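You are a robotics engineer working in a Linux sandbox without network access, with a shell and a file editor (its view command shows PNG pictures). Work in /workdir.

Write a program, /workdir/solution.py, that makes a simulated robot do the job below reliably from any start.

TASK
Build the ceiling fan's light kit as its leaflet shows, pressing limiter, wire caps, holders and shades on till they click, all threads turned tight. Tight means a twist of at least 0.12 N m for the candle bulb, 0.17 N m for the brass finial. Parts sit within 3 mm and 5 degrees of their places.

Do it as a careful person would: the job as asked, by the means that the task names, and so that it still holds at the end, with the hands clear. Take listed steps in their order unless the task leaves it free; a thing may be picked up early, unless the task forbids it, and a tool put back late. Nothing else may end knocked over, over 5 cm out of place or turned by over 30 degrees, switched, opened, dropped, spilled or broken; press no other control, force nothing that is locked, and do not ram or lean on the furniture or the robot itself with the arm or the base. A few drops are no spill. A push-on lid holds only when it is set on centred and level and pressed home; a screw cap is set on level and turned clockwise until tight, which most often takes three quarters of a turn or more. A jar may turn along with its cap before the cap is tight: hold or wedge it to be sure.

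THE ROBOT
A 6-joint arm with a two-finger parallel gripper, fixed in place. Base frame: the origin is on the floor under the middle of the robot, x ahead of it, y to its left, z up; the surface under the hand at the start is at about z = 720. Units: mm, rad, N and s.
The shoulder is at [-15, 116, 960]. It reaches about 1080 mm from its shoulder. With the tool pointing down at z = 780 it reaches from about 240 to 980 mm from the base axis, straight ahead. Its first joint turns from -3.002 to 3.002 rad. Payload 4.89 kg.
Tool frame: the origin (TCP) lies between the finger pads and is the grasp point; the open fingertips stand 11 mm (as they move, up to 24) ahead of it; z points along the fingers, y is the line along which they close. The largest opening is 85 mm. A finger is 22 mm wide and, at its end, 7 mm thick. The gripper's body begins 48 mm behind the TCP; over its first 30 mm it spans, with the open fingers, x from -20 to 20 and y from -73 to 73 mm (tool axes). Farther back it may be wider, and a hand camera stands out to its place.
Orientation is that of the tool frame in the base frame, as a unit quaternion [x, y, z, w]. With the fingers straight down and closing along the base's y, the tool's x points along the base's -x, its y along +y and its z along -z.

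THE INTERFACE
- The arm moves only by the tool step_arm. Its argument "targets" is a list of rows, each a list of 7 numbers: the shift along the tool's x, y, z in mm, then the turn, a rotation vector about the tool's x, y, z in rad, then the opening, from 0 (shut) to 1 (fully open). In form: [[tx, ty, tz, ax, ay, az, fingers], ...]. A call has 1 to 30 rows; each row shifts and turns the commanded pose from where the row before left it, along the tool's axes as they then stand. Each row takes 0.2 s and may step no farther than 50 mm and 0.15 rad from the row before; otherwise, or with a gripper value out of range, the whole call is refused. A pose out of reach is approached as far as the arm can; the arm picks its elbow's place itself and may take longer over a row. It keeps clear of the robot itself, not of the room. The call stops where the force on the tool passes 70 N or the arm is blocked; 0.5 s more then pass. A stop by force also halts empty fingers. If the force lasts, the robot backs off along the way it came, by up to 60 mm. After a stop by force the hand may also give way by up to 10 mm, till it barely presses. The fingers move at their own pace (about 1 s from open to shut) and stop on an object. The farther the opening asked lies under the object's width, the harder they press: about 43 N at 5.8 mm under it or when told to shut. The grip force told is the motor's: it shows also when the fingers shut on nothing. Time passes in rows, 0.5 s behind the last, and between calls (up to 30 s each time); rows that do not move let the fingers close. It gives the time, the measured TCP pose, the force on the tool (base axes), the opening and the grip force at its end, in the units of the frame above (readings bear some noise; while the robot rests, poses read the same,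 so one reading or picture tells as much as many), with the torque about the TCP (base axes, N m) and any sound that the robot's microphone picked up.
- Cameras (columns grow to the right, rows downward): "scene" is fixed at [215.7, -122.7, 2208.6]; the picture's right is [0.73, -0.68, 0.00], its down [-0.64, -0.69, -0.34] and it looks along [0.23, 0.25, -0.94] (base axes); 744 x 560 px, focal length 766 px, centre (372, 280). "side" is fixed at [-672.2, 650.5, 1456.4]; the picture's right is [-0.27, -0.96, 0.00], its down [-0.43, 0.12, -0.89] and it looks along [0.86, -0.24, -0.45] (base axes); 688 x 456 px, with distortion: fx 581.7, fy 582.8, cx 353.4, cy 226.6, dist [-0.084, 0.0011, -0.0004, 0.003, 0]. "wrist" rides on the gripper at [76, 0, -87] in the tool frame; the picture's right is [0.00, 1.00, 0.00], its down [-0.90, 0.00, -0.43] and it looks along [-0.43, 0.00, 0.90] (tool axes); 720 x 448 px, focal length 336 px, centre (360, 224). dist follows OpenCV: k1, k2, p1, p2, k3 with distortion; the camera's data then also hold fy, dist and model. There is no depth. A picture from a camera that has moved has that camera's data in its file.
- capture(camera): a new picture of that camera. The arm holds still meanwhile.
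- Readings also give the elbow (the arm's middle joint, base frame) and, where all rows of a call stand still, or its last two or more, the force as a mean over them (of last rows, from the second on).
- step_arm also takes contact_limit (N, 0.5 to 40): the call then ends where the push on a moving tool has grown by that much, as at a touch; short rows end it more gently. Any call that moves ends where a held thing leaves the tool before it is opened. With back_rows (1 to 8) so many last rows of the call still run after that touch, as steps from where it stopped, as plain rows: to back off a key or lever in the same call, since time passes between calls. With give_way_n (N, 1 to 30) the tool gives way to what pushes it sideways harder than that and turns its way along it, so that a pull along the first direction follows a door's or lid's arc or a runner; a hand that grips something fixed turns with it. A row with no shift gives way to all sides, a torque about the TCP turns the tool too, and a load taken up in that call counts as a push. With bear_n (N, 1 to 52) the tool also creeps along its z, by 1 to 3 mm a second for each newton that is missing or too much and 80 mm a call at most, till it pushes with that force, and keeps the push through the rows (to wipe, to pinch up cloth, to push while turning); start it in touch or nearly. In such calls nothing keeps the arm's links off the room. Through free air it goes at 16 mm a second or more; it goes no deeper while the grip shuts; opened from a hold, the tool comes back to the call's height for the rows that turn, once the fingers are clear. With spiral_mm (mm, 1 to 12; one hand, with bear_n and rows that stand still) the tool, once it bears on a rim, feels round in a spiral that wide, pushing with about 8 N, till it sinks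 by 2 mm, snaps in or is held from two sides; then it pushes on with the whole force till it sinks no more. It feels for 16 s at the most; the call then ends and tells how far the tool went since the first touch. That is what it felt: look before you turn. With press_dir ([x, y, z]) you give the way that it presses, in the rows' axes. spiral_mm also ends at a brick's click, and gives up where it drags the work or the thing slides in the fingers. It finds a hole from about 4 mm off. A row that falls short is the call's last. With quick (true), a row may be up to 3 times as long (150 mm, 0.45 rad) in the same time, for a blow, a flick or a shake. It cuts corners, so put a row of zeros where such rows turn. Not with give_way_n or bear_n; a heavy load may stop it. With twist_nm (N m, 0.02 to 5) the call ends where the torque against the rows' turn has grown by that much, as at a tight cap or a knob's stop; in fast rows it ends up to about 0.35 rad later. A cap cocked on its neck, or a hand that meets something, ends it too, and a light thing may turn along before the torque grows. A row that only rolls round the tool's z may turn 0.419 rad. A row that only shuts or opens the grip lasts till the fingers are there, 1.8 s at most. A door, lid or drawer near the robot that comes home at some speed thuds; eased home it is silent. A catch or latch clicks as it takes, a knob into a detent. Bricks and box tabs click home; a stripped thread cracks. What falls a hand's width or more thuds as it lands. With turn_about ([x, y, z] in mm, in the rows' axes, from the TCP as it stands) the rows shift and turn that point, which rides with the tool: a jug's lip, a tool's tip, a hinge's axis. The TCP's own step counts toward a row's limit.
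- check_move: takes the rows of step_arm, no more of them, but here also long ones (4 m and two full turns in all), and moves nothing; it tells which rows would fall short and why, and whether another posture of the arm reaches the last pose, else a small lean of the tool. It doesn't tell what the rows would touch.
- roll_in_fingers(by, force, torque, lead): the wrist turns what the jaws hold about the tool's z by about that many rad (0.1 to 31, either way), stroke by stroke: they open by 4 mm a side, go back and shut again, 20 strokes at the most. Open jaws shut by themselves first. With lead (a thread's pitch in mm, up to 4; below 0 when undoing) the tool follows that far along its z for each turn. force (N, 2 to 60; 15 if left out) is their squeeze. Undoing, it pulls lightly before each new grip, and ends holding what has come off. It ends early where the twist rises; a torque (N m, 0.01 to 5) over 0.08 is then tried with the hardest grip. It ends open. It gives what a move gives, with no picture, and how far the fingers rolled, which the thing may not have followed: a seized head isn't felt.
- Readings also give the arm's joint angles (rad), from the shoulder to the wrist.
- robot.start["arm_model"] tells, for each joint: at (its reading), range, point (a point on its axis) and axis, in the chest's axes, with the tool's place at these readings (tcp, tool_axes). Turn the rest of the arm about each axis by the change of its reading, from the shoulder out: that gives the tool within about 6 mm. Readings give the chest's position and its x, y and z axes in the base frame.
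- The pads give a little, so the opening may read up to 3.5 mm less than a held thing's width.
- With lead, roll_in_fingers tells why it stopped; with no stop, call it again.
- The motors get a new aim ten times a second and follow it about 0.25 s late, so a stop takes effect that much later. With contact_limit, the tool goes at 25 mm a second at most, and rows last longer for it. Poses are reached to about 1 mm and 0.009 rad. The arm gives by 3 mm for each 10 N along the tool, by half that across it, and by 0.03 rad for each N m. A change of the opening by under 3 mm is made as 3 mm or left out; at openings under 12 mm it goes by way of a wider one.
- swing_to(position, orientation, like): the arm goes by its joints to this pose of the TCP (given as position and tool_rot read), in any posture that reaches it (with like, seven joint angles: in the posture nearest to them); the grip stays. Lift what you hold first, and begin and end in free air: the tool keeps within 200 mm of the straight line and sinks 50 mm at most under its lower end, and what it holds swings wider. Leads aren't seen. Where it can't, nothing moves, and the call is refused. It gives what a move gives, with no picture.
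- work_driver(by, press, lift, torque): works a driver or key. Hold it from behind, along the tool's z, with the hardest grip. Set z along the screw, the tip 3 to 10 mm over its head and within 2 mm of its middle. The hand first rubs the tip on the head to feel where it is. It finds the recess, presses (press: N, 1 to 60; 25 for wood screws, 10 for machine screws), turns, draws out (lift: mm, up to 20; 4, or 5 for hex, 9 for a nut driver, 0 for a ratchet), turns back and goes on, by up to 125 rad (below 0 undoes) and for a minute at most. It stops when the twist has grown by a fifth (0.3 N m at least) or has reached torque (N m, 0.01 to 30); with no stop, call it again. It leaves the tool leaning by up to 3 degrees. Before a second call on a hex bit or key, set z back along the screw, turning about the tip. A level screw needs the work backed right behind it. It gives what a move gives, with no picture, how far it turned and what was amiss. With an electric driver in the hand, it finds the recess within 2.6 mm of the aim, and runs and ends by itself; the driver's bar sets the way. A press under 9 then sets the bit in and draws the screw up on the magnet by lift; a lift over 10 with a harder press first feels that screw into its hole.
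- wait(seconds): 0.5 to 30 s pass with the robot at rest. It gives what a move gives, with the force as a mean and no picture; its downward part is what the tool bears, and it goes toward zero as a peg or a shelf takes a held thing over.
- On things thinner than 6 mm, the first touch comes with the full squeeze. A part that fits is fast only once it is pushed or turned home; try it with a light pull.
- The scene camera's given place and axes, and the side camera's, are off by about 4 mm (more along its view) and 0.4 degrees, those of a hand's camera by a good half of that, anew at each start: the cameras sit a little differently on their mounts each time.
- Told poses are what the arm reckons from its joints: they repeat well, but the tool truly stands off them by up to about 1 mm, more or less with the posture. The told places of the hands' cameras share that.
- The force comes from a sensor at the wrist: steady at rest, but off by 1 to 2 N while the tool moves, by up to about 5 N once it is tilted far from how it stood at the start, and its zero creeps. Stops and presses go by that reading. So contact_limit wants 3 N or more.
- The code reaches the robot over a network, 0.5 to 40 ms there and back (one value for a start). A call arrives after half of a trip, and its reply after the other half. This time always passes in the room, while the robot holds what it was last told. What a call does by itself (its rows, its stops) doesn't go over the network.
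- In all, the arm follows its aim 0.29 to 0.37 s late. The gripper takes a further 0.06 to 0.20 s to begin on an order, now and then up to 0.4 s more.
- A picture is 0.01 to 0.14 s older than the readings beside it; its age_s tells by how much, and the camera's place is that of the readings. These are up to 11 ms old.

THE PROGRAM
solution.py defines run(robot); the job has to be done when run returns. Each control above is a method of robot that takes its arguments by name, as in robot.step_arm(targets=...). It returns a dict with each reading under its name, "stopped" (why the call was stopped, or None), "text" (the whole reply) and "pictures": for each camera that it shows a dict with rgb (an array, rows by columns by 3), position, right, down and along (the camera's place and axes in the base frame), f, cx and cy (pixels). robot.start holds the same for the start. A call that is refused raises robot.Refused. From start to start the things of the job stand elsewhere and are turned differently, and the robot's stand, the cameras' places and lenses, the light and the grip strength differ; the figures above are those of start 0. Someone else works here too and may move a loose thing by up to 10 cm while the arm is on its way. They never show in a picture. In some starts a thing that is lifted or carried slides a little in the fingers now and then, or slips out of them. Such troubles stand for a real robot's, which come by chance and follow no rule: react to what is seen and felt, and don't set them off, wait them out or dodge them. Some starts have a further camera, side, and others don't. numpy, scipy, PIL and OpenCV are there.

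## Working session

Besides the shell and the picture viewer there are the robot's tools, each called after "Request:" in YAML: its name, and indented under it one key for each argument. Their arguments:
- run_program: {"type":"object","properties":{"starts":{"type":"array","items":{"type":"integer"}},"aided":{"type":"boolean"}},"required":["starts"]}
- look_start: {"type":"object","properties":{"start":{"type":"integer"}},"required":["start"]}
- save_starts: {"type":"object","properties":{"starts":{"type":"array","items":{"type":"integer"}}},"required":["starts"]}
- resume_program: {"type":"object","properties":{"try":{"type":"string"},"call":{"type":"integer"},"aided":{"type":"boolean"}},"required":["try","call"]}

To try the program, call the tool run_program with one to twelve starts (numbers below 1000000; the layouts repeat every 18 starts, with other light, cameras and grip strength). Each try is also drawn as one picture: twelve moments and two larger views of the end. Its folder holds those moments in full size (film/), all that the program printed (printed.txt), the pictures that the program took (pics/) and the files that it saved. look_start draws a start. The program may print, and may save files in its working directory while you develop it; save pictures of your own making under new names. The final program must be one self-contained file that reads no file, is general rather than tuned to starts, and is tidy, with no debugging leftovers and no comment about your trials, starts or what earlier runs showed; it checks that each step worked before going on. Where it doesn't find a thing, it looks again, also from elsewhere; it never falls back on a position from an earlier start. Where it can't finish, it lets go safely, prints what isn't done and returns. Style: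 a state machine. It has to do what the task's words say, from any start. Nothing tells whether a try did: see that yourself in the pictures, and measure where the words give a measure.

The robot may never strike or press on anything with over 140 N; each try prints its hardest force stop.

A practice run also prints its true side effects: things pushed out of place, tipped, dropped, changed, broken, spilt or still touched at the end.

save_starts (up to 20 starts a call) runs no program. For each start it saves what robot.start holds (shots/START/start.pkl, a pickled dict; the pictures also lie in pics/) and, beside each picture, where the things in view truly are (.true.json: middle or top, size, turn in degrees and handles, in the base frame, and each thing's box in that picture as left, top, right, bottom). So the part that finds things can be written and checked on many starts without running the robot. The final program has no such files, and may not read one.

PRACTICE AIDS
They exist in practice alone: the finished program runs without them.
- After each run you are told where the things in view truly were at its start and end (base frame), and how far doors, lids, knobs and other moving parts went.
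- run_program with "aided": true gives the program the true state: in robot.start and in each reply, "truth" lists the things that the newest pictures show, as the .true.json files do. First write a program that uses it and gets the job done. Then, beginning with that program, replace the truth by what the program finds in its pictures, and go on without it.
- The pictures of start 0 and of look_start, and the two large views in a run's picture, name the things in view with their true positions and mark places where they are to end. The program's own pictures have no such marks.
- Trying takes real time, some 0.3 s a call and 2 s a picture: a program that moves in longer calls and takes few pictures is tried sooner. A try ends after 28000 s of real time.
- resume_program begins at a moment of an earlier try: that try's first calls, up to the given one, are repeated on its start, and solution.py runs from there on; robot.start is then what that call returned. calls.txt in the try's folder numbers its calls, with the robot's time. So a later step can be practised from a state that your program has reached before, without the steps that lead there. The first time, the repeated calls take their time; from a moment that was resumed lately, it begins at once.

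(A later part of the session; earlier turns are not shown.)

```bash
cd /workdir; cat src/30_vision.py src/35_search.py
```

```text
# ---------------------------------------------------------------------------------------------- vision

def camera_pose(picture):
    return frame(picture["position"], axes(picture["along"], np.array(picture["right"], float)))


class Calibration:
    """How the wrist camera sits on the tool: as the robot tells it, and the correction found in the pictures."""

    def __init__(self):
        self.told_mounts = []
        self.correction = np.eye(4)
        self.zoom = 1.0
        self.table_tint = np.zeros(2, np.float32)

    def note(self, tool, picture):
        self.told_mounts.append(inverse(tool) @ camera_pose(picture))

    @property
    def told_mount(self):
        mean = np.mean(self.told_mounts, 0)
        return frame(mean[:3, 3], axes(mean[:3, 2], mean[:3, 0]))

    @property
    def mount(self):
        return self.told_mount @ self.correction


class View:
    """A picture with the place it was taken from, and the pieces of the hand that are in its way."""

    def __init__(self, picture, calibration=None, opening=None):
        self.rgb = np.ascontiguousarray(picture["rgb"])
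        self.focal, self.centre = picture["f"], np.array([picture["cx"], picture["cy"]]) - 0.5
        if np.any(picture.get("dist", 0)):
            lens = np.array([[self.focal, 0, self.centre[0]], [0, picture["fy"], self.centre[1]], [0, 0, 1]])
            plain = np.array([[self.focal, 0, self.centre[0]], [0, self.focal, self.centre[1]], [0, 0, 1]])
            self.rgb = cv2.undistort(self.rgb, lens, np.array(picture["dist"], float), None, plain)
        self.size = np.array(self.rgb.shape[1::-1])
        self.told, self.calibration = camera_pose(picture), calibration or Calibration()
        self.hand = [] if opening is None else placed(finger_model(opening), self.tool)
        self.smooth = cv2.GaussianBlur(self.rgb.astype(np.float32), (0, 0), 0.7)
        level = cv2.blur(self.smooth.mean(2), (5, 5))[..., None] + 25
        self.slopes = [cv2.Scharr(self.smooth, -1, dx, 1 - dx, scale=1 / 32) / level for dx in (1, 0)]

    @property
    def pose(self):
        return self.told @ self.calibration.correction

    @property
    def eye(self):
        return self.pose[:3, 3]

    @property
    def f(self):
        return self.focal * self.calibration.zoom

    @property
    def tool(self):
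        return self.told @ inverse(self.calibration.told_mount)

    def project(self, points):
        local = apply(inverse(self.pose), points)
        return self.centre + self.f * local[..., :2] / np.maximum(local[..., 2:], 1)

    def rays(self, pixels):
        flat = (np.asarray(pixels, float) - self.centre) / self.f
        return np.concatenate([flat, np.ones_like(flat[..., :1])], -1) @ self.pose[:3, :3].T

    def on_level(self, pixels, z):
        rays = self.rays(pixels)
        return self.eye + rays * (z - self.eye[2]) / np.minimum(rays[..., 2:], -1e-3)

    def shows(self, points, screens=()):
        """Whether each point lies in the picture and in front of the hand and of these pieces."""
        pixels, rays = self.project(points), points - self.eye
        seen = ((pixels > 3) & (pixels < self.size - 4)).all(1)
        if seen.any():
            shares = first_hits(self.hand + list(screens), self.eye, rays[seen])
            seen[seen] = (1 - shares) * norm(rays[seen]) < 3
        return seen

    def sample(self, image, pixels):
        pixels = np.asarray(pixels, np.float32)
        return cv2.remap(image, pixels[..., 0], pixels[..., 1], cv2.INTER_LINEAR, borderMode=cv2.BORDER_REPLICATE)


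class Trace:
    """The edges of a model that one view shows, as points and tangents in the model's frame."""

    def __init__(self, view, pieces, pose, screens=(), spacing=3.5):
        self.view = view
        points, tangents = [], []
        for piece in pieces:
            if piece.traced:
                eye = apply(inverse(pose @ piece.pose), view.eye)
                on_piece, along = piece.shape.edges(eye, spacing * norm(eye - piece.shape.centre) / view.f)
                points.append(apply(piece.pose, on_piece))
                tangents.append(along @ piece.pose[:3, :3].T)
        points, tangents = np.concatenate(points), np.concatenate(tangents)
        seen = view.shows(apply(pose, points), placed(pieces, pose) + list(screens))
        self.points, self.tangents = points[seen], tangents[seen]

    def __len__(self):
        return len(self.points)

    def drawn(self, pose):
        """The pixels of the points and the normals of the edges there."""
        pixels = self.view.project(apply(pose, self.points))
        along = unit(self.view.project(apply(pose, self.points + 0.1 * self.tangents)) - pixels)
        return pixels, along[:, ::-1] * (-1, 1)

    def strengths(self, pixels, normals):
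        """How clearly the picture has an edge with this normal, for some pixels to each point."""
        dx, dy = (self.view.sample(slope, pixels) for slope in self.view.slopes)
        nx, ny = normals[:, None, None, 0], normals[:, None, None, 1]
        return norm(dx * nx + dy * ny) - 1.2 * norm(dy * nx - dx * ny)

    def match(self, pose, reach):
        """For each point: the offset along its normal to the likeliest edge, and the trust in that edge (0 to 1)."""
        pixels, normals = self.drawn(pose)
        steps = np.arange(-reach - 0.5, reach + 0.6, 0.5)
        across = pixels[:, None] + steps[:, None] * normals[:, None]
        aside = normals[:, None, ::-1] * (1, -1)
        profile = sum(self.strengths(across + k * aside, normals) for k in (-1, 0, 1)) / 3
        before, here, after = profile[:, :-2], profile[:, 1:-1], profile[:, 2:]
        trust = np.where((here >= before) & (here > after) & (here > 0), here ** 2 / (here ** 2 + 0.025 ** 2), 0)
        offsets = steps[1:-1] + 0.25 * (before - after) / np.minimum(before - 2 * here + after, -1e-6)
        best = np.arange(len(pixels)), (trust / (1 + (offsets / (0.6 * reach)) ** 2)).argmax(1)
        return np.clip(offsets[best], -reach, reach), trust[best]

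    def gradients(self, pose):
        """The points in the base frame, and how their offsets along the normals change as they move."""
        points, camera = apply(pose, self.points), self.view.pose
        local, normals = apply(inverse(camera), points), self.drawn(pose)[1]
        slope = np.column_stack([normals, -(normals * local[:, :2]).sum(1) / local[:, 2]]) * self.view.f / local[:, 2:]
        return points, slope @ camera[:3, :3].T

    def support(self, pose):
        """How many of the points lie on an edge of the picture."""
        offsets, trust = self.match(pose, 2.0)
        return (trust * np.exp(-(offsets / 0.9) ** 2)).sum()


def robust_weights(offsets, trust, reach):
    return trust / (1 + (offsets / (0.25 * reach)) ** 2)


@dataclass(eq=False)
class Fit:
    """A measured pose, the share of its edge points that the pictures bear out, and how many points there were."""
    pose: np.ndarray
    score: float
    count: int


def fit_pose(views, pieces, pose, spread, screens=(), reaches=(6, 4, 2.5, 1.5), along=np.eye(3)):
    """Moves a model onto the edges in the views. The spread says how far the given pose may be off, in shifts
    and turns along the given axes."""
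    basis = np.kron(np.eye(2), along)
    stiffness, guess, traces = basis @ np.diag(1 / np.square(spread)) @ basis.T, pose, []
    for stage, reach in enumerate(reaches):
        if stage in (0, len(reaches) - 2):
            traces = [trace for trace in (Trace(view, pieces, pose, screens) for view in views) if len(trace) > 3]
        if not traces:
            return Fit(pose, 0.0, 0)
        offsets, trust = np.concatenate([trace.match(pose, reach) for trace in traces], 1)
        points, slopes = np.concatenate([trace.gradients(pose) for trace in traces], 1)
        rows = np.hstack([slopes, np.cross(points - pose[:3, 3], slopes)])
        pull, change = stiffness @ difference(pose, guess), np.zeros(6)
        for repeat in range(4):
            weights = robust_weights(offsets - rows @ change, trust, reach * (2 if repeat == 0 else 1))
            change = np.linalg.solve(rows.T * weights @ rows + stiffness, rows.T * weights @ offsets + pull)
        pose = nudged(pose, change)
    count = sum(map(len, traces))
    return Fit(pose, sum(trace.support(pose) for trace in traces) / count, count)


def calibrate(views, pieces, pose):
    """Finds the pose of a model together with the correction of the camera, from views all round it."""
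    calibration = views[0].calibration
    stiffness = np.diag(1 / np.square([20, 20, 20, 0.003, 0.003, 0.2] + [5, 5, 8, 0.01, 0.01, 0.01] + [0.004]))
    for reach in (9, 7, 5, 4, 3, 2, 2, 1.5, 1.5):
        rows, matches = [], []
        for trace in filter(len, (Trace(view, pieces, pose) for view in views)):
            points, slopes = trace.gradients(pose)
            camera, (pixels, normals) = trace.view.pose, trace.drawn(pose)
            rows.append(np.column_stack([
                slopes, np.cross(points - pose[:3, 3], slopes),
                -slopes @ camera[:3, :3], -np.cross(points - camera[:3, 3], slopes) @ camera[:3, :3],
                (normals * (pixels - trace.view.centre)).sum(1)]))
            matches.append(trace.match(pose, reach))
        rows, (offsets, trust) = np.concatenate(rows), np.concatenate(matches, 1)
        level = np.concatenate([np.zeros(3), np.cross(pose[:3, 2], UP)])
        pull = stiffness @ np.concatenate([level, difference(calibration.correction, np.eye(4)), [1 - calibration.zoom]])
        change = np.zeros(13)
        for repeat in range(4):
            weights = 0.1 * robust_weights(offsets - rows @ change, trust, reach * (2 if repeat == 0 else 1))
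            change = np.linalg.solve(rows.T * weights @ rows + stiffness, rows.T * weights @ offsets + pull)
        pose = nudged(pose, change[:6])
        calibration.correction = calibration.correction @ frame(change[6:9], spin(change[9:12]))
        calibration.zoom *= 1 + change[12]
    return pose


# ---------------------------------------------------------------------------------------------- search

TABLE_HEIGHT = 720.0
TINTS = (("table", 0, 0), ("pale", 0.19, 0.04), ("wood", 0.41, -0.17), ("orange", 0.7, -0.55), ("brass", 0.36, -0.7),
         ("blue", -0.15, 0.5))


def chroma(rgb):
    """Red and blue against green, on a scale that does not depend on the brightness."""
    logs = np.log(rgb + 6)
    return logs[..., ::2] - logs[..., 1:2]


class Table:
    """The green table top. Its frame lies in the middle, with x along its length and y towards the back."""

    def __init__(self, view):
        red, blue = np.moveaxis(chroma(cv2.GaussianBlur(view.smooth, (0, 0), 1.3)), 2, 0)
        green = -red - blue / 2
        green = np.clip((green - np.percentile(green, 10)) * 250, 0, 255).astype(np.uint8)
        top = cv2.threshold(green, 0, 1, cv2.THRESH_OTSU)[1] > 0
        patches = ndimage.label(ndimage.binary_opening(top & (blue < np.median(blue[top]) + 0.12), np.ones((5, 5))))[0]
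        sizes = np.bincount(patches[patches > 0])
        pixels = np.argwhere(sizes[patches] > 0.15 * sizes.max())[:, ::-1]
        centre, size, angle = cv2.minAreaRect(view.on_level(pixels, TABLE_HEIGHT)[:, :2].astype(np.float32))
        back = heading((angle + 90 * (size[0] > size[1])) * DEG)
        self.pose = frame((*centre, TABLE_HEIGHT), axes(UP, np.cross(back * np.sign(back[:2] @ centre), UP)))
        self.half = np.sort(size)[::-1] / 2

    @property
    def height(self):
        return self.pose[2, 3]

    def inset(self, points):
        """How far inside the outline the points lie."""
        return (self.half - np.abs(apply(inverse(self.pose), points)[..., :2])).min(-1)

    def level(self, place):
        """The place, put flat on the table."""
        return yawed(bearing(place[:3, 0]), (*place[:2, 3], self.height))

    def tint(self, views):
        """The colour of the top as these views show it."""
        points = self.grid(20).reshape(-1, 3)
        colours = [view.sample(view.smooth, view.project(points)[None])[0][view.shows(points)] for view in views]
        return np.median(chroma(np.concatenate(colours)), 0)

    def grid(self, cell, level=0.0):
        x, y = np.meshgrid(*(np.arange(-half, half, cell) for half in self.half))
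        return apply(self.pose, np.stack([x, y, np.full_like(x, level)], -1))


class Patches:
    """The colours of a view on a coarse grid, without those that the hand and the known things account for."""

    CELL = 2

    def __init__(self, view, table):
        self.view = view
        self.pixels = np.stack(np.meshgrid(*(np.arange(0, size, self.CELL) for size in view.size)), -1)
        self.rays = view.rays(self.pixels)
        tints = chroma(view.smooth[::self.CELL, ::self.CELL]) - view.calibration.table_tint
        self.colours = norm(tints[..., None, :] - np.array([tint[1:] for tint in TINTS], np.float32)).argmin(-1)
        self.open = ~ndimage.binary_dilation(self.covered(view.hand), iterations=2)
        self.open &= (table.inset(view.on_level(self.pixels, table.height + 10)) > 0) \
            | (table.inset(view.on_level(self.pixels, table.height + 100)) > 50)
        self.free = self.open.copy()

    def coloured(self, name):
        return self.colours == [tint[0] for tint in TINTS].index(name)

    def covered(self, pieces):
        cover = np.zeros(self.colours.shape, bool)
        for piece in pieces:
            cells = self.view.project(corners(piece))[:, ::-1] / self.CELL
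            low, high = np.clip([cells.min(0), cells.max(0) + 1], 0, cover.shape).astype(int)
            window = slice(low[0], high[0]), slice(low[1], high[1])
            hits = first_hits([piece], self.view.eye, self.rays[window].reshape(-1, 3))
            cover[window] |= np.isfinite(hits).reshape(high - low)
        return cover

    def account_for(self, pieces):
        self.free &= ~ndimage.binary_dilation(self.covered(pieces), iterations=2)

    def share(self, colour, pieces, screens):
        """How much of what should show of these pieces has this colour."""
        cells = self.covered(pieces) & self.open
        if cells.any():
            rays = self.rays[cells]
            cells[cells] = first_hits(pieces, self.view.eye, rays) < first_hits(screens, self.view.eye, rays)
        return (self.coloured(colour) & cells).sum() / max(cells.sum(), 1)

    def strange(self, colour):
        """Whether a patch of this colour is left that nothing accounts for."""
        return ndimage.binary_erosion(self.coloured(colour) & self.free, np.ones((3, 3))).sum() > 4

    def votes(self, colour, points):
        """Whether each point is seen in this colour, and whether the table is seen through it."""
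        cells = (self.view.project(points) / self.CELL).astype(np.float32)
        images = self.coloured(colour) & self.free, self.coloured("table") & self.free
        return [cv2.remap(image.astype(np.float32), cells, None, cv2.INTER_LINEAR) for image in images]


def template(pieces, level, cell):
    """Weighs the outline from above, of all that is over this level, against a band round it."""
    reach = int(norm(skin(pieces, 40)[:, :2]).max() / cell) + 6
    x, y = np.meshgrid(*[np.arange(-3 * reach, 3 * reach + 1) * cell / 3] * 2)
    rays = np.column_stack([x.ravel(), y.ravel(), np.full(x.size, -5000.0)])
    inside = ndimage.binary_fill_holes((first_hits(pieces, UP * (level + 5000), rays) < 1).reshape(x.shape))[::3, ::3]
    band = ndimage.binary_dilation(inside, iterations=4) & ~inside
    return (inside / inside.sum() - 0.5 * band / band.sum()).astype(np.float32)


def likely_places(kind, pieces, patches, table):
    """Poses on the table at which the colours in the views suggest a thing of this kind, the likeliest first."""
    cell = 6.0 if kind is LEAFLET else 3.0
    grid = table.grid(cell, kind.level)
    seen, through = np.sum([patch.votes(kind.colour, grid) for patch in patches], 0)
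    evidence = (seen - 2 * through) / (seen + 2 * through + 0.05)
    if ndimage.uniform_filter(evidence, 3).max() < 0.4:
        return []
    shape = template(placed(pieces, kind.rests[0]), kind.level, cell)
    angles, middle = np.arange(kind.steps) * 360 / kind.steps, (len(shape) // 2,) * 2
    shapes = [cv2.warpAffine(shape, cv2.getRotationMatrix2D(middle, -angle, 1), shape.shape) for angle in angles]
    scores = np.array([cv2.filter2D(evidence, -1, shape, borderType=cv2.BORDER_CONSTANT) for shape in shapes])
    best, turns = scores.max(0), angles[scores.argmax(0)] * DEG
    peaks = map(tuple, np.argwhere((best == ndimage.maximum_filter(best, 7)) & (best > 0.55)))
    return [frame(grid[peak] - UP * kind.level, table.pose[:3, :3] @ spin(UP * turns[peak]))
            for peak in sorted(peaks, key=lambda peak: -best[peak])]
```

```bash
cd /workdir; cat src/40_world.py src/50_planner.py
```

```text
# ----------------------------------------------------------------------------------------------- world

ON_TABLE = (8, 8, 0.7, 0.008, 0.008, 0.3)
LEAST_SCORE, LEAST_SHARE = 0.34, 0.6


@dataclass(eq=False)
class Thing:
    """A thing in one of its rests at a place on the table. The places of parts mounted on it are in its frame."""
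    kind: Kind
    place: np.ndarray
    rest: np.ndarray = field(default_factory=frame)
    parts: list = field(default_factory=list)
    seen_from: float = np.inf
    lost: bool = False

    @property
    def pose(self):
        return self.place @ self.rest

    @property
    def model(self):
        return placed(self.kind.pieces, self.rest) + [piece for part in self.parts for piece in part.pieces]

    @property
    def pieces(self):
        return placed(self.model, self.place)

    @property
    def middle(self):
        return apply(self.pose, self.kind.middle)

    @property
    def upright(self):
        return self.rest[2, 2] > 0.9

    def variants(self):
        """The thing at this place in all its rests and ways round."""
        ways = [(turn, rest) for rest in self.kind.rests
                for turn in all_round(1 if self.kind.round and abs(rest[2, 2]) > 0.9 else self.kind.ways)]
        return [Thing(self.kind, self.place @ yawed(turn), rest, self.parts) for turn, rest in ways]

    def exposure(self, view, screens):
        """The share of it that is neither hidden nor out of the picture."""
        return view.shows(apply(self.pose, self.kind.outline), screens).mean()

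    def remoteness(self, view):
        """Grows with the error that a measurement from this view may have."""
        ray = view.eye - self.middle
        return ray @ ray / max(ray[2], 1)


class World:
    """What is known of the table and the things on it."""

    def __init__(self, table):
        self.table = table
        self.things = []
        self.held = None

    def all(self, kind):
        return [thing for thing in self.things if thing.kind is kind]

    @property
    def fitter(self):
        return self.all(FITTER)[0]

    def screens(self, *without):
        return [piece for thing in self.things if not thing.lost and thing not in without for piece in thing.pieces]

    def missing(self, kind):
        """How many of this kind are nowhere known."""
        known = [thing for thing in self.things if not thing.lost] + [part for thing in self.things for part in thing.parts]
        return kind.count - sum(thing.kind is kind for thing in known + [self.held] * bool(self.held))

    def measure(self, guesses, patches, screens):
        """The best of these guesses at a thing, fitted to the views, or None if they bear none out."""
        views = [patch.view for patch in patches]
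        fits = [fit_pose(views, guess.model, self.table.level(guess.place), ON_TABLE, screens) for guess in guesses]
        fit, guess = max(zip(fits, guesses), key=lambda pair: pair[0].score + 0.03 * (pair[1] is guesses[0]))
        found = Thing(guess.kind, fit.pose, guess.rest, guess.parts, min(map(guess.remoteness, views)))
        if fit.score > LEAST_SCORE and fit.count > 12:
            if np.mean([patch.share(found.kind.colour, found.pieces, screens) for patch in patches]) > LEAST_SHARE:
                return found
        return None

    def guesses(self, kind, patches):
        """Groups of guesses at things of this kind, the likeliest first."""
        parts = [part for thing in self.all(kind) for part in thing.parts]
        places = likely_places(kind, Thing(kind, frame(), parts=parts).model, patches, self.table)
        groups = [Thing(kind, place, parts=parts).variants() for place in places[:max(self.missing(kind), 0) + 2]]
        if kind is BULB:
            groups += [[Thing(kind, rack.place @ frame(hole), IN_RACK)] for rack in self.all(RACK) for hole in RACK_HOLES]
        return groups

    def search(self, kinds, patches, settled=(), most_views=3):
        """Looks for things in what the known ones do not account for. A find takes the place of a lost thing, or of
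        one that was near by and is not among the settled ones."""
        settled = list(settled)
        for patch in patches:
            patch.free = patch.open.copy()
            patch.account_for(self.screens())
        for kind in kinds:
            if not any(patch.strange(kind.colour) for patch in patches):
                continue
            for group in self.guesses(kind, patches):
                screens = self.screens()
                merit = {patch: group[0].exposure(patch.view, screens) ** 2 / group[0].remoteness(patch.view)
                         for patch in patches}
                best = sorted(patches, key=merit.get, reverse=True)[:most_views]
                best = [patch for patch in best if merit[patch] > 0.4 * merit[best[0]]]
                found = best and group[0].exposure(best[0].view, screens) > 0.55 and self.measure(group, best, screens)
                if found and self.adopt(found, settled):
                    for patch in patches:
                        patch.account_for(found.pieces)

    def adopt(self, found, settled):
        def away(thing):
            return norm(thing.middle - found.middle)

        others = [thing for thing in self.all(found.kind) if not thing.lost]
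        if any(away(thing) < 10 for thing in others):
            return False
        takers = [thing for thing in self.all(found.kind) if thing.lost]
        if self.missing(found.kind) <= 0:
            takers = [thing for thing in others if thing not in settled and away(thing) < 160]
            if not takers:
                return False
        if takers:
            thing = min(takers, key=away)
            vars(thing).update(vars(found))
        else:
            thing = found
            self.things.append(thing)
        settled.append(thing)
        return True

    def review(self, view, wanted=None):
        """Checks the things that a view shows, and follows those that were moved. The wanted one is measured anew."""
        patch, settled = Patches(view, self.table), []
        for thing in self.things:
            screens = self.screens(thing)
            if thing.lost or thing.exposure(view, screens) < (0.2 if thing is wanted else 0.7):
                continue
            if thing is not wanted and thing.remoteness(view) > 650:
                continue
            doubts = thing.variants() if thing is wanted and thing.kind.grip and thing.seen_from > 260 else []
            found = self.measure([thing] + doubts, [patch], screens)
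            thing.lost = not found
            if found:
                settled.append(thing)
                if thing is wanted or found.seen_from < thing.seen_from or norm(found.middle - thing.middle) > 4:
                    vars(thing).update(vars(found))
        self.search([kind for kind in SEARCH_ORDER if kind.grip or self.missing(kind)], [patch], settled)
        return patch


# --------------------------------------------------------------------------------------------- planner

AMPLE = 6.0
PLAY = 11.0
BITE = 9.0
LEAD_IN, LIFT = 35.0, 25.0
MOVED_BY = 100.0


@dataclass(eq=False)
class Grasp:
    """The pose of the tool in the frame of a part, and the part's width between the pads."""
    tool: np.ndarray
    width: float
    cost: float = 0.0

    @property
    def opening(self):
        return self.width + PLAY

    def load(self, kind):
        """Points all over the part, in the tool frame."""
        return apply(inverse(self.tool), kind.outline)


def pointing_down(azimuth, lean=0.0, roll=0.0):
    """The tool with its camera towards the azimuth, leaning so that the camera rises, and rolled sideways."""
    return spin(heading(azimuth) * roll) @ axes(-UP, heading(azimuth)) @ spin(EY * lean)


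def rim_grasps():
    """Pinches of a shade's wall, one finger inside and one outside."""
    for azimuth, side in itertools.product(all_round(24), (-1, 1)):
        rotation = pointing_down(azimuth - side * np.pi / 2, roll=-side * 24 * DEG)
        tips = heading(azimuth) * 39 + UP * SHADE.grip.place
        yield Grasp(frame(tips - rotation[:, 2] * tip_ahead(SHADE.grip.width), rotation), SHADE.grip.width)


def grasp_at(thing, width, place, rotation, cost):
    """The grasp round this place on the part's axis, raised as far as the table asks; None if that loses the part."""
    tips = apply(thing.rest, UP * place) + rotation[:, 2] * BITE
    lowest = tips[2] - 11 * abs(rotation[2, 0]) - ((width + PLAY) / 2 + 7) * abs(rotation[2, 1])
    rise = max(thing.kind.grip.floor - lowest, 0)
    if abs(rotation[2, 1]) > 0.01 and rise > BITE - 3.5:
        return None
    tool = frame(tips + UP * rise - rotation[:, 2] * tip_ahead(width), rotation)
    return Grasp(inverse(thing.rest) @ tool, width, cost)


def final_grasps(thing):
    """Ways to take a part at which it can go to its seat."""
    grip = thing.kind.grip
    if thing.kind is SHADE:
        return list(rim_grasps())
    if thing.upright:
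        return [grasp_at(thing, grip.width, grip.place, pointing_down(azimuth), 0)
                for azimuth in all_round(24 if thing.kind.round else 2)]
    return [grasp_at(thing, grip.width, grip.place, pointing_down(np.pi, lean * DEG), rank)
            for rank, lean in enumerate(grip.leans)]


def shifting_grasps(thing):
    """Ways to take a part so as to put it down elsewhere."""
    grip, leans = thing.kind.grip, np.array([0, 14, -14, 27, -27, 39, 50]) * DEG
    if thing.kind is SHADE:
        return list(rim_grasps())
    if not thing.kind.round:
        return [grasp_at(thing, 2 * np.abs(np.cross(UP, heading(azimuth))) @ thing.kind.pieces[0].shape.half, grip.place,
                         pointing_down(azimuth, lean), 7 * abs(lean)) for azimuth in all_round(4) for lean in leans]
    if thing.upright:
        return [grasp_at(thing, grip.width, grip.place, pointing_down(azimuth, lean), 7 * abs(lean))
                for azimuth in all_round(24) for lean in leans]
    found = []
    for rank, (width, place, angle) in enumerate(grip.holds):
        rolls = np.array([0] if angle else [0, 11, -11, 21, -21, 31, -31, 42, -42]) * DEG
        for azimuth, lean, roll in itertools.product(all_round(2) + angle * DEG, leans, rolls):
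            rotation = pointing_down(azimuth, lean, roll)
            found.append(grasp_at(thing, width, place, rotation, 1.5 * rank + 7 * abs(lean) + 12 * abs(roll)))
    return [grasp for grasp in found if grasp]


class Planner:
    """Finds poses and paths at which the hand and the arm keep clear of the things as they are now known."""

    def __init__(self, world, start, *without):
        self.world, self.table, self.start = world, world.table, start
        self.joints = solve_arm([start])[0][0]
        self.things = [thing for thing in world.things if thing not in without]
        self.pieces = [piece for thing in self.things for piece in thing.pieces]
        self.zones = [] if world.all(LEAFLET) else [(self.table.pose[:2, 3], np.inf, self.table.height + 275)]
        for thing in world.things:
            if thing.kind is not LEAFLET:
                box = np.concatenate([corners(piece) for piece in thing.pieces])
                radius = norm(box[:, :2] - thing.place[:2, 3]).max()
                self.zones.append((thing.place[:2, 3], radius + MOVED_BY, box[:, 2].max() + 15))

    def room(self, tools, opening, load=()):
        """By how much the hand, its load and the arm keep more than their margins at these poses, up to AMPLE."""
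        tools = np.asarray(tools)
        _, possible, balls, radii = solve_arm(tools)
        if not possible.all():
            return -np.inf
        hand, margins = hand_skin(round(opening))
        grounded = np.concatenate([hand[:, 2] > tip_ahead(opening) - 25, np.ones(len(load)), np.zeros(len(radii))])
        margins = np.concatenate([margins, np.full(len(load), 4.0), radii + 12])
        body = np.concatenate([hand, np.reshape(load, (-1, 3))])
        points = np.concatenate([body @ tools[:, :3, :3].transpose(0, 2, 1) + tools[:, None, :3, 3], balls], 1)
        x, y, z = np.moveaxis(apply(inverse(self.table.pose), points), 2, 0)
        bounds = np.minimum.reduce([self.table.half[0] + 30 - np.abs(x), self.table.half[1] - y, z + 50 * grounded])
        gaps = distances(self.pieces, points.reshape(-1, 3), np.minimum(bounds, margins + AMPLE).ravel())
        return (gaps.reshape(bounds.shape) - margins).min()

    def rise_needed(self, tool, load=()):
        """How far the hand and its load must rise to pass over all things, even over one moved meanwhile."""
        points = apply(tool, np.concatenate([hand_skin(FULL_OPENING)[0][::3], np.reshape(load, (-1, 3))]))
        heights = np.full(len(points), self.table.height + 50)
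        for centre, radius, top in self.zones:
            heights[(norm(points[:, :2] - centre) < radius) & (heights < top)] = top
        return (heights - points[:, 2]).max()

    def hover(self, tool, load=()):
        """The pose over this one from which the hand can travel."""
        for pull in (0, 20, 45, 80):
            pose = shifted(tool, -pull * outward(tool))
            pose = shifted(pose, UP * max(self.rise_needed(pose, load) + 3, 15))
            if solve_arm([pose])[1][0]:
                break
        return pose

    def way_out(self, tool, step, load=()):
        """From the tool's pose by this step, and on up to where the hand can travel."""
        near = shifted(tool, step)
        return between(tool, near, 12) + between(near, self.hover(near, load), 25)

    def access(self, tool, grasp, kind, clear=LIFT):
        """The room for the hand to take or leave a part here: empty it goes along its fingers, loaded straight up."""
        room = self.room([tool], grasp.opening)
        if room >= 0:
            room = min(room, self.room(self.way_out(tool, -tool[:3, 2] * LEAD_IN), grasp.opening))
        if room >= 0:
            room = min(room, self.room(self.way_out(tool, UP * clear, grasp.load(kind)), grasp.width))
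        return room

    def effort(self, tools):
        """How awkward each pose is for the arm: far from its present joint angles or near to their limits."""
        joints, possible, _, _ = solve_arm(tools)
        slack = np.minimum(joints - JOINT_LOW, JOINT_HIGH - joints)
        effort = 0.4 * np.abs(joints - self.joints)[:, 3:].sum(1) + 8 * np.maximum(0.3 - slack, 0).sum(1)
        return np.where(possible, effort, np.inf)

    @staticmethod
    def ranked(costs, room_of, most=1, least_room=0.0):
        """The indices of those options that have room, the best first; room is looked at only as far as needed."""
        merits = {}
        for index in np.argsort(costs, kind="stable"):
            if costs[index] == np.inf or sum(merit >= AMPLE - costs[index] for merit in merits.values()) >= most:
                break
            room = room_of(index)
            if room >= least_room:
                merits[index] = room - costs[index]
        return sorted(merits, key=merits.get, reverse=True)[:most]

    def pick_pose(self, thing, grasp):
        return self.table.level(thing.place) @ thing.rest @ grasp.tool

    def picks(self, thing, options, most, least_room=0.0):
        """The best of these grasps at which the thing can be taken."""
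        tools = [self.pick_pose(thing, grasp) for grasp in options]
        costs = self.effort(tools) + [grasp.cost for grasp in options]
        best = self.ranked(costs, lambda k: self.access(tools[k], options[k], thing.kind), most, least_room)
        return [options[k] for k in best]

    def seating(self, kind, grasp, place):
        """The best pose, in the fitter's frame, in which a part so grasped can come to rest on its seat, or None.
        The camera is to face the hub."""
        fitter = self.world.fitter.place
        poses = [yawed(turn, place + UP * kind.mount.rest) for turn in all_round(24 if kind.round else 2)]
        tools = np.array([fitter @ pose @ grasp.tool for pose in poses])
        costs = self.effort(tools) - 1.5 * tools[:, :3, 0] @ unit(fitter[:3, :3] @ place)
        best = self.ranked(costs, lambda k: self.access(tools[k], grasp, kind, kind.mount.clear))
        return poses[best[0]] if best else None

    def direct(self, thing, place, least_room):
        """A grasp at which the thing can go straight to its seat, or None."""
        return next((grasp for grasp in self.picks(thing, final_grasps(thing), 4, least_room)
                     if self.seating(thing.kind, grasp, place) is not None), None)

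    def free_places(self, near):
        """Places on the table with room all round, within easy reach and not far from this point."""
        spots = self.table.grid(30).reshape(-1, 3)
        reach = norm(spots[:, :2] - SHOULDER[:2])
        spots = spots[(self.table.inset(spots) > 65) & (reach > 400) & (reach < 850)]
        gaps = np.min([distances(self.pieces, spots + UP * z, 110) for z in (10, 60, 100)], 0)
        merits = np.where(gaps > 50, gaps - 0.12 * norm(spots - near), -np.inf)
        for _ in range(16):
            spot = spots[merits.argmax()]
            if merits.max() > -np.inf:
                yield spot
            merits[norm(spots - spot) < 55] = -np.inf

    def parking(self, thing, grasp, handy):
        """The thing at a place where it can be put down at this grasp, or None; if handy, at a place from which it
        can be taken to its seat."""
        def room_for(trial):
            room = self.access(trial.pose @ grasp.tool, grasp, thing.kind)
            if distances(self.pieces, apply(trial.pose, thing.kind.outline), 20).min() < 19:
                return -np.inf
            return room if room < 0 or not handy or self.picks(trial, final_grasps(trial)[:2], 1, 4) else -np.inf

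        for spot in self.free_places(thing.middle):
            trials = [Thing(thing.kind, yawed(turn, spot), thing.rest) for turn in all_round(16)]
            costs = self.effort([trial.pose @ grasp.tool for trial in trials])
            best = self.ranked(costs, lambda k: room_for(trials[k]), least_room=3)
            if best:
                return trials[best[0]]
        return None

    def shifting(self, thing, handy=True):
        """A grasp at which the thing can go to a better place, or None."""
        return next((grasp for grasp in self.picks(thing, shifting_grasps(thing), 3)
                     if self.parking(thing, grasp, handy)), None)

    def from_above(self, point, opening, closed, spare=0.0):
        """The best upright pose with the fingertips at this point once they have closed, and this much of the
        wrist's roll to spare either way."""
        tools = [frame(point + UP * tip_ahead(closed), pointing_down(azimuth)) for azimuth in all_round(24)]
        rolls = solve_arm(tools)[0][:, 5]
        facing = np.array(tools)[:, :3, 0] @ unit((point - self.world.fitter.place[:3, 3]) * (1, 1, 0))
        costs = np.where(np.abs(rolls) < JOINT_HIGH[5] - spare, self.effort(tools) - facing, np.inf)
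        best = self.ranked(costs, lambda k: self.room([tools[k]] + self.way_out(tools[k], UP * LIFT), opening))
        if not best:
            raise Setback("there is no room for the hand")
        return tools[best[0]]

    def lookout(self, target, distance, angles, mount, load):
        """The first free pose from which the camera sees the target at one of these angles (tilt, azimuth)."""
        for tilt, azimuth in angles:
            ray = -UP * np.cos(tilt) - heading(azimuth) * np.sin(tilt)
            camera = frame(target - ray * distance, axes(ray, np.cross(heading(azimuth), UP)) @ spin(-EX * 12 * DEG))
            tool = camera @ inverse(mount)
            if self.rise_needed(tool, load) < 0 and self.room([tool], FULL_OPENING, load) >= AMPLE - 0.1:
                return tool
        return None

    def path(self, goal, opening, load=()):
        """Poses from the start to the goal: evenly in the joints, and lifted over all that is in the way."""
        change = solve_arm([goal])[0][0] - self.joints
        count = int(max(np.abs(change).max() / 0.08, norm(difference(self.start, goal)[:3]) / 25)) + 2
        shares = np.arange(1, count + 1) / count
        arc = [tool_at(self.joints + change * share) for share in shares]
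        bump = np.minimum(np.minimum(shares, 1 - shares) * 4, 1)
        for lift, pull in ((0, 0), (0, 60), (60, 30), (60, 120), (140, 80), (140, 200), (230, 200)):
            poses = [shifted(pose, (UP * lift - outward(pose) * pull) * share) for pose, share in zip(arc, bump)]
            rises = ndimage.maximum_filter1d([max(self.rise_needed(pose, load), 0) for pose in poses], 5)
            poses = [shifted(pose, UP * rise) for pose, rise in zip(poses, rises)]
            keys = [self.start, shifted(self.start, UP * rises[0])] + poses + [goal]
            poses = [pose for a, b in zip(keys, keys[1:]) if norm(difference(a, b)) > 1e-3 for pose in between(a, b, 35)]
            if self.room(poses[1:] or [goal], opening, load) >= 0:
                return poses
        raise Setback("no free path was found")


def next_move(world, start, kind, place):
    """What to take next so that a part of this kind gets to this place on the fitter: the thing, the grasp, and where
    it goes ("seat", a "handy" place, or "aside" as it is in the way)."""
    parts = sorted((thing for thing in world.all(kind) if not thing.lost),
                   key=lambda thing: norm(thing.middle - world.fitter.middle))
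    for goal, least_room in (("seat", 2.5), ("handy", 0), ("seat", 0)):
        for part in parts:
            planner = Planner(world, start, part)
            grasp = planner.direct(part, place, least_room) if goal == "seat" else planner.shifting(part)
            if grasp:
                return part, grasp, goal
    for part in parts:
        others = [thing for thing in world.things if thing.kind.grip and thing is not part and not thing.lost]
        others = sorted(others, key=lambda thing: norm(thing.middle - part.middle))[:4]
        for count in range(1, len(others) + 1):
            if Planner(world, start, part, *others[:count]).shifting(part):
                for other in reversed(others[:count]):
                    grasp = Planner(world, start, other).shifting(other, handy=False)
                    if grasp:
                        return other, grasp, "aside"
    raise Setback(f"no {kind.name} can be taken")
```

```bash
cd /workdir; cat src/60_operator.py src/70_job.py
```

```text
# -------------------------------------------------------------------------------------------- operator

IN_HAND = (2, 0.3, 2, 0.01, 0.06, 0.03)
PINCHED = (3, 1.5, 3, 0.06, 0.08, 0.05)
PRESS_FORCES = (24, 32, 39, 45, 50)


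class Operator:
    """Looks, moves, and handles parts; every move is checked, and raises a Setback if it did not work."""

    def __init__(self, robot):
        self.robot, self.arm, self.calibration = robot, Arm(robot), Calibration()
        self.calibration.note(self.arm.pose, robot.start["pictures"]["wrist"])
        self.world = World(Table(View(robot.start["pictures"]["scene"])))
        self.grasp = None

    def planner(self, *without):
        return Planner(self.world, self.arm.aim, *without)

    @property
    def load(self):
        return self.grasp.load(self.world.held.kind) if self.world.held else ()

    # ---- looking

    def picture(self):
        picture = self.robot.capture(camera="wrist")["pictures"]["wrist"]
        self.calibration.note(self.arm.pose, picture)
        view = View(picture, self.calibration, self.arm.opening)
        if self.world.held:
            self.measure_grasp(view)
            view.hand += placed(self.world.held.kind.pieces, view.tool @ inverse(self.grasp.tool))
        return view

    def look(self, wanted=None):
        return self.world.review(self.picture(), wanted)

    def measure_grasp(self, view):
        """Finds how the part sits between the fingers; it may have slid or swung."""
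        kind, tool = self.world.held.kind, view.tool
        pieces, spread = placed(kind.pieces, inverse(self.grasp.tool)), PINCHED if kind is SHADE else IN_HAND
        down = -tool[2, :3] * (1, 0, 1)
        starts = [tool @ frame(down * slide, spin(EY * swing)) for slide in (0, 4, 8) for swing in (0, -0.15, 0.15)]
        fits = [fit_pose([view], pieces, start, spread, along=tool[:3, :3]) for start in starts]
        best = max(fits, key=lambda fit: fit.score + 0.05 * (fit is fits[0]))
        if best.score > LEAST_SCORE:
            self.grasp = Grasp(self.grasp.tool @ inverse(best.pose) @ tool, self.grasp.width)

    def go_to_look(self, target, distance, angles):
        """Takes the camera to where it sees the target; tells whether there is such a place."""
        tool = self.planner().lookout(target, distance, angles, self.calibration.mount, self.load)
        if tool is not None:
            self.travel(tool)
        return tool is not None

    # ---- moving

    def move(self, poses, rest=0, **options):
        """Follows the poses, and tells whether they were cut short by a touch."""
        stopped = self.arm.follow(poses, rest, **options)
        if self.world.held:
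            if stopped:
                self.arm.follow([], rest=3)
            if self.arm.opening < max(self.grasp.width - 6, self.grasp.width / 3):
                self.give_up_load()
                raise Setback("the part slipped out of the fingers")
        return bool(stopped)

    def give_up_load(self):
        part, self.world.held = self.world.held, None
        part.place, part.lost = self.world.table.level(self.arm.pose), True
        self.world.things.append(part)

    def run_through(self, poses, rest=1):
        if poses and (self.move(poses, rest) or norm(difference(self.arm.pose, poses[-1])[:3]) > 4):
            raise Setback("the arm did not get where it was sent")

    def travel(self, goal):
        if not self.world.held:
            self.arm.width = FULL_OPENING
        width = self.grasp.width if self.world.held else FULL_OPENING
        self.run_through(self.planner().path(goal, width, self.load))

    def creep(self, goal):
        """Goes straight to the goal, feeling for anything in the way."""
        if self.move(between(self.arm.aim, goal, 10, 0.05), rest=1, contact_limit=6):
            raise Setback("something is in the way of the hand")

    def feel(self, goal, step=1.5):
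        """Goes slowly towards the goal until it touches. Returns how far short of it the tool stays."""
        way = unit(goal[:3, 3] - self.arm.aim[:3, 3])
        slow = shifted(goal, -way * min(10, norm(difference(self.arm.aim, goal)[:3])))
        self.move(between(self.arm.aim, slow, 3) + between(slow, goal, step), contact_limit=4)
        return way @ (goal[:3, 3] - self.arm.pose[:3, 3])

    def leave(self, step):
        """Goes by this step, and on up to where the hand can travel."""
        poses = self.planner().way_out(self.arm.aim, step, self.load)
        if self.move(poses, rest=1):
            self.run_through(self.planner().way_out(self.arm.aim, step / 4, self.load))

    def bear_down(self, force, **options):
        """Pushes down with this force, then stands at the depth it reached without pushing."""
        down = -self.arm.pose[2, :3]
        self.move([], rest=5, bear_n=force, press_dir=[float(value) for value in down], **options)
        self.arm.aim, reached = shifted(self.arm.pose, -UP * force * (0.15 + 0.15 * down[2] ** 2)), self.arm.pose
        return reached

    # ---- handling

    def take(self, part, grasp):
        """From just before the grasp: closes in, grips the part and lifts it."""
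        tool = self.planner().pick_pose(part, grasp)
        self.arm.go(shifted(tool, -tool[:3, 2] * LEAD_IN))
        short = self.feel(tool, step=2.5)
        if short > 3.5:
            raise Setback(f"the fingers met something over the {part.kind.name}")
        if self.arm.reading["stopped"]:
            self.arm.go(shifted(self.arm.aim, UP * 1.2))
        self.arm.grip(0)
        if not max(grasp.width - 4.5, grasp.width / 2) < self.arm.opening < grasp.width + 3:
            self.arm.grip(grasp.opening)
            raise Setback(f"the fingers did not close on the {part.kind.name}")
        self.grasp = Grasp(inverse(self.world.table.level(part.place) @ part.rest) @ self.arm.pose, grasp.width)
        self.world.things.remove(part)
        self.world.held = part
        self.leave(UP * LIFT)

    def release(self):
        self.world.held = None
        self.arm.grip(self.grasp.opening)
        self.leave(-self.arm.aim[:3, 2] * LEAD_IN)

    def press(self, clicks):
        """Pushes down harder and harder until there have been more than so many clicks. Tells whether there were."""
        for force in PRESS_FORCES:
            reached = self.bear_down(force)
            if self.arm.clicks > clicks:
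                break
        self.move(between(self.arm.aim, reached, 5))
        return self.arm.clicks > clicks

    def run_in(self, thread, turns):
        """Screws the part between the fingers on until it bears, and tells whether it did within so many turns."""
        left = 2 * np.pi * turns
        while left > 0.5:
            reading = self.robot.roll_in_fingers(by=min(left, 4 * np.pi), force=15, torque=0.08, lead=thread.pitch)
            self.arm.take(reading, True)
            self.arm.width = self.arm.opening
            if "twist" in (reading["stopped"] or ""):
                return True
            left -= max(abs(reading["fingers rolled"]), 1.0)
        return False

    def twist(self):
        """The torque with which the part resists a clockwise turn, as a mean of some readings."""
        return np.mean([self.robot.wait(seconds=0.5)["wrist_torque"][2] for _ in range(4)])

    def tighten(self, thread):
        """Turns on in small steps until the twist is well over what is asked. Returns the twist."""
        zero, width = self.twist(), self.arm.opening
        self.arm.grip(0)
        for _ in range(12):
            self.move([self.arm.aim @ yawed(0.03)], rest=1)
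            twist = self.twist() - zero
            if twist > 1.4 * thread.torque:
                break
        self.arm.grip(width)
        return twist


# --------------------------------------------------------------------------------------- state machine

MOST_SETBACKS, MOST_PLANS = 8, 20


@dataclass(eq=False)
class Seat:
    """One step of the leaflet: a part of this kind at this place on the fitter."""
    kind: Kind
    place: np.ndarray
    part: Thing = None
    fast: bool = False
    plans: int = 0
    setbacks: int = 0


class Job(Operator):
    """The states of the job. Each does one step and returns the next state."""

    def __init__(self, robot):
        super().__init__(robot)
        self.seats = []
        self.seat = Seat(FITTER, np.zeros(3))
        self.part = self.goal = self.seat_pose = None
        self.clicks = self.jams = 0

    def run(self):
        state = self.survey
        while state:
            try:
                state = state()
            except (Setback, self.robot.Refused) as trouble:
                print(f"{self.seat.kind.name}: {trouble}")
                self.seat.setbacks += 1
                state = self.recover if self.seat.setbacks <= MOST_SETBACKS + 3 else self.report

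    # ---- finding things

    def scan(self, shift):
        """Takes pictures all over the part of the table that the arm reaches."""
        table, views = self.world.table, []
        for row, depth in enumerate((110 + shift, 370 + shift)):
            for along in np.arange(-2, 3)[::(-1) ** row] * 240 + shift:
                target = apply(table.pose, np.array([along, depth - table.half[1], 0]))
                angles = [(tilt * DEG, bearing(-target) + shift / 150) for tilt in (13, 20, 27, 34, 41, 48)]
                if self.go_to_look(target, 440, angles):
                    views.append(self.picture())
        return views

    def circle_fitter(self):
        """Takes close pictures of the fitter from all sides."""
        target, front, views = self.world.fitter.place[:3, 3] + UP * 75, bearing(-self.world.table.pose[:3, 1]), []
        for azimuth, tilt in ((0, 40), (-70, 20), (-130, 38), (-170, 15), (130, 15), (80, 40), (0, 5)):
            angles = [(share * tilt * DEG, front + (azimuth + turn) * DEG) for share in (1, 0.6) for turn in (0, 20, -20)]
            if any(self.go_to_look(target, distance, angles) for distance in (260, 300, 350)):
                views.append(self.picture())
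        return views

    def survey(self):
        """Finds the fitter, calibrates the wrist camera on it, and then finds all else."""
        world, table = self.world, self.world.table
        world.things = []
        views = self.scan(shift=40 * self.seat.setbacks % 130)
        self.calibration.table_tint = table.tint(views)
        world.search((LEAFLET, FITTER), [Patches(view, table) for view in views], most_views=1)
        if world.missing(FITTER):
            raise Setback("it is not to be seen")
        close = self.circle_fitter()
        if len(close) < 4:
            raise Setback("it cannot be seen from enough sides")
        table.pose[2, 3] = calibrate(close, FITTER.pieces, world.fitter.place)[2, 3]
        world.things = []
        world.search(SEARCH_ORDER, [Patches(view, table) for view in views + close])
        if world.missing(FITTER):
            raise Setback("it is no longer where it was seen")
        fitter = world.fitter.place
        self.seats = [Seat(kind, place) for kind in BUILD_ORDER
                      for place in sorted(kind.mount.places, key=lambda place: -norm(apply(fitter, place)[:2]))]
        return self.search

    def search(self):
        """Looks for lost things round their last places, and for what is still missing all over the table."""
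        world = self.world
        for thing in [thing for thing in world.things if thing.lost]:
            patches = []
            for turn, tilt in ((0, 13), (80, 22), (-80, 22), (0, 40)):
                angles = [((tilt + more) * DEG, bearing(-thing.middle) + turn * DEG) for more in (0, 10, 20, 30)]
                if thing.lost and self.go_to_look(thing.place[:3, 3], 430, angles):
                    patches.append(self.look())
                    world.search([thing.kind] * thing.lost, patches)
        for shift in (0, 110):
            if any(world.missing(kind) > 0 for kind in (FITTER, self.seat.kind)) or not self.seat.plans \
                    and any(world.missing(kind) > 0 for kind in SEARCH_ORDER):
                world.search(SEARCH_ORDER, [world.review(view) for view in self.scan(shift)])
        if world.fitter.lost:
            raise Setback("the fitter is not to be seen")
        world.things = [thing for thing in world.things if not thing.lost]
        return self.carry if world.held else self.choose

    # ---- moving parts

    def choose(self):
        """Decides on the next step, and on the part and the grasp for it."""
        if all(seat.fast for seat in self.seats):
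            return self.inspect
        self.seat = seat = next(seat for seat in self.seats if not seat.fast)
        if seat.plans >= MOST_PLANS:
            return self.give_up
        seat.plans += 1
        if any(thing.lost for thing in self.world.things) or not (seat.part or self.world.all(seat.kind)):
            return self.search
        if seat.part:
            return self.screw if isinstance(seat.kind.fixing, Thread) else self.snap if seat.kind.fixing else self.check
        self.part, self.grasp, self.goal = next_move(self.world, self.arm.aim, seat.kind, seat.place)
        return self.fetch

    def fetch(self):
        """Comes down to the part in two stages, looking at it before each, and takes it."""
        part, grasp, rest = self.part, self.grasp, self.part.rest
        planned = self.planner().pick_pose(part, grasp)
        lead_in = -planned[:3, 2] * LEAD_IN
        self.travel(self.planner().hover(shifted(planned, lead_in)))
        for close in (False, True):
            if close:
                self.arm.grip(grasp.opening)
                self.creep(shifted(self.planner().pick_pose(part, grasp), lead_in))
            self.look(part)
            tool = self.planner().pick_pose(part, grasp)
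            change = difference(planned, tool)
            if part.lost or part.rest is not rest or norm(change[:3]) > 12 or norm(change[3:]) > 0.3 \
                    or self.planner(part).access(tool, grasp, part.kind) < -1:
                self.withdraw()
                return self.choose
        self.take(part, grasp)
        self.jams = 0
        return self.carry

    def carry(self):
        """Brings the part over its seat, and on down to just above it."""
        kind, mount = self.seat.kind, self.seat.kind.mount
        self.seat_pose = self.planner().seating(kind, self.grasp, self.seat.place) if self.goal == "seat" else None
        if self.seat_pose is None:
            return self.park
        planned = self.over_seat()
        self.travel(self.planner().hover(planned, self.load))
        self.look(self.world.fitter)
        if self.world.fitter.lost:
            raise Setback("the fitter is not where it was")
        self.check_way_to_seat(planned)
        self.travel(self.planner().hover(self.over_seat(), self.load))
        self.creep(self.over_seat())
        return self.insert

    def over_seat(self):
        """The pose of the tool with the part just clear over its seat."""
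        return shifted(self.world.fitter.place @ self.seat_pose @ self.grasp.tool, UP * self.seat.kind.mount.clear)

    def check_way_to_seat(self, planned):
        kind, over = self.seat.kind, self.over_seat()
        if norm(difference(planned, over)[:3]) > 25 \
                or self.planner().access(shifted(over, -UP * kind.mount.clear), self.grasp, kind, kind.mount.clear) < -2:
            raise Setback("the way to the seat is not as planned")

    def park(self):
        """Puts the part down at a free place."""
        part, handy = self.world.held, self.goal != "aside"
        new = self.planner().parking(part, self.grasp, handy) or self.planner().parking(part, self.grasp, False)
        if not new:
            raise Setback("there is no place to put the part down")
        self.travel(self.planner().hover(shifted(new.pose @ self.grasp.tool, UP * LIFT), self.load))
        self.look()
        tool = new.pose @ self.grasp.tool
        if self.planner().access(tool, self.grasp, part.kind) < -2 \
                or distances(self.planner().pieces, apply(new.pose, part.kind.outline), 10).min() < 8:
            raise Setback("the place to put the part down is no longer free")
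        self.creep(shifted(tool, UP * 12))
        if self.feel(shifted(tool, -UP * 2)) > 9:
            raise Setback("the part met something on its way down")
        self.world.things.append(new)
        self.release()
        return self.choose

    def insert(self):
        """Lines the part up with its seat by sight, and lowers it until it rests there."""
        seat, mount, fitter = self.seat, self.seat.kind.mount, self.world.fitter
        for _ in range(3):
            planned = self.arm.aim
            self.look(fitter)
            if fitter.lost:
                raise Setback("the fitter is not where it was")
            self.check_way_to_seat(planned)
            change = difference(planned, self.over_seat())
            self.run_through(between(planned, self.over_seat(), 5, 0.05))
            if norm(change[:3]) < 1.5 and norm(change[3:]) < 0.03:
                break
        self.clicks = self.arm.clicks
        at_rest, depth = shifted(self.over_seat(), -UP * mount.clear), mount.entry - mount.rest
        height = self.feel(shifted(at_rest, -UP * 3)) - 3
        entered = height < depth - 2.2
        if height > 1.8 and (entered or self.jams and height < depth + 3):
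            reached = self.bear_down(9) if entered else self.bear_down(9, spiral_mm=4)
            self.move([reached])
            height = reached[2, 3] - at_rest[2, 3]
        if height > min(3.5, depth - 2.2):
            self.jams += 1
            self.goal = "seat" if self.jams < 4 else "handy"
            raise Setback(f"it stays {height:.0f} mm over its seat")
        if isinstance(seat.kind.fixing, Snap) and seat.kind.fixing.held and self.arm.clicks == self.clicks:
            self.press(self.clicks)
        seat.part = Thing(seat.kind, self.seat_pose)
        fitter.parts.append(seat.part)
        self.release()
        return self.check if isinstance(seat.kind.fixing, Snap) and self.arm.clicks > self.clicks else self.choose

    # ---- fastening

    def come_over(self, height, opening, closed, spare=0.0):
        """Brings the upright hand over the seat; returns its pose with the fingertips at this height on the part."""
        fitter, point = self.world.fitter, self.seat.place + UP * (self.seat.kind.mount.rest + height)
        tool = self.planner().from_above(apply(fitter.place, point), opening, closed, spare)
        on_fitter = inverse(fitter.place) @ tool
        self.travel(self.planner().hover(tool))
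        for close in (False, True):
            if close:
                self.arm.grip(opening)
                above = self.seat.kind.pieces[0].shape.half[2] * 2 - height + 12
                self.creep(shifted(fitter.place @ on_fitter, UP * above))
            patch = self.look(fitter)
            if fitter.lost or norm(difference(tool, fitter.place @ on_fitter)[:3]) > 15:
                raise Setback("the fitter is not where it was")
            if not close:
                self.expect_part(patch)
        self.arm.go(shifted(fitter.place @ on_fitter, UP * above))
        return fitter.place @ on_fitter

    def expect_part(self, patch):
        """Makes sure that the picture shows the part on its seat."""
        seat, fitter = self.seat, self.world.fitter
        others = [part for part in fitter.parts if part is not seat.part]
        screens = self.world.screens(fitter) + Thing(FITTER, fitter.place, parts=others).pieces
        pose = fitter.place @ seat.part.pose
        fit = fit_pose([patch.view], seat.kind.pieces, pose, (2, 2, 1, 0.03, 0.03, 0.1), screens)
        if fit.score < 0.8 * LEAST_SCORE or norm(apply(fit.pose, seat.kind.middle) - apply(pose, seat.kind.middle)) > 4:
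            fitter.parts, seat.part = others, None
            raise Setback("it is not on its seat")

    def snap(self):
        """Presses the part on with the fingertips until it clicks."""
        snap, clicks = self.seat.kind.fixing, self.clicks
        tool = self.come_over(snap.top, snap.opening, snap.opening)
        if self.feel(shifted(tool, -UP * 5)) > 10:
            raise Setback("it stands too high to be pressed on")
        clicked = self.arm.clicks > clicks or self.press(clicks)
        self.leave(UP * LIFT)
        if not clicked:
            raise Setback("it did not click")
        return self.check

    def screw(self):
        """Screws the part on and turns it tight."""
        kind, thread = self.seat.kind, self.seat.kind.fixing
        tool = self.come_over(thread.tips, kind.grip.width + PLAY + 3, kind.grip.width, spare=2.0)
        if self.feel(tool, step=2.5) > 3:
            raise Setback("the fingers met something on their way round it")
        travel = kind.mount.rest - kind.mount.home
        bears = self.run_in(thread, travel / thread.pitch + 2.5)
        twist = self.tighten(thread) if bears else 0.0
        self.arm.grip(kind.grip.width + PLAY + 3)
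        self.leave(UP * LIFT)
        if twist < 1.1 * thread.torque:
            raise Setback("it is not tight")
        return self.check

    def check(self):
        """Looks whether the part sits at its place."""
        seat = self.seat
        seat.part.place = yawed(bearing(seat.part.place[:3, 0]), seat.place + UP * seat.kind.mount.home)
        self.arm.grip(FULL_OPENING)
        patch = self.look(self.world.fitter)
        if self.world.fitter.lost:
            raise Setback("the fitter is not where it was")
        self.expect_part(patch)
        seat.fast = True
        return self.choose

    # ---- trouble and the end

    def withdraw(self):
        """Backs off to where the hand can travel."""
        if self.planner().rise_needed(self.arm.aim, self.load) > 0:
            self.leave(UP * LIFT * 2 if self.world.held else -self.arm.aim[:3, 2] * LEAD_IN)

    def recover(self):
        self.withdraw()
        if self.seat.setbacks > MOST_SETBACKS:
            return self.give_up
        if not self.seats:
            return self.survey
        if self.world.held:
            return self.search if self.world.fitter.lost else self.carry
        return self.choose

    def give_up(self):
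        if self.world.held:
            self.goal = "aside"
            self.park()
        return self.report

    def inspect(self):
        """Leaves the hand clear above the finished kit."""
        target = self.world.fitter.place[:3, 3] + UP * 120
        self.go_to_look(target, 380, [(tilt * DEG, bearing(-target)) for tilt in (25, 13)])
        self.look(self.world.fitter)
        return self.report

    def report(self):
        undone = [seat.kind.name for seat in self.seats if not seat.fast] if self.seats else ["all of the kit"]
        print("Not done: " + ", ".join(undone) if undone else "The light kit is built.")


def run(robot):
    Job(robot).run()
```

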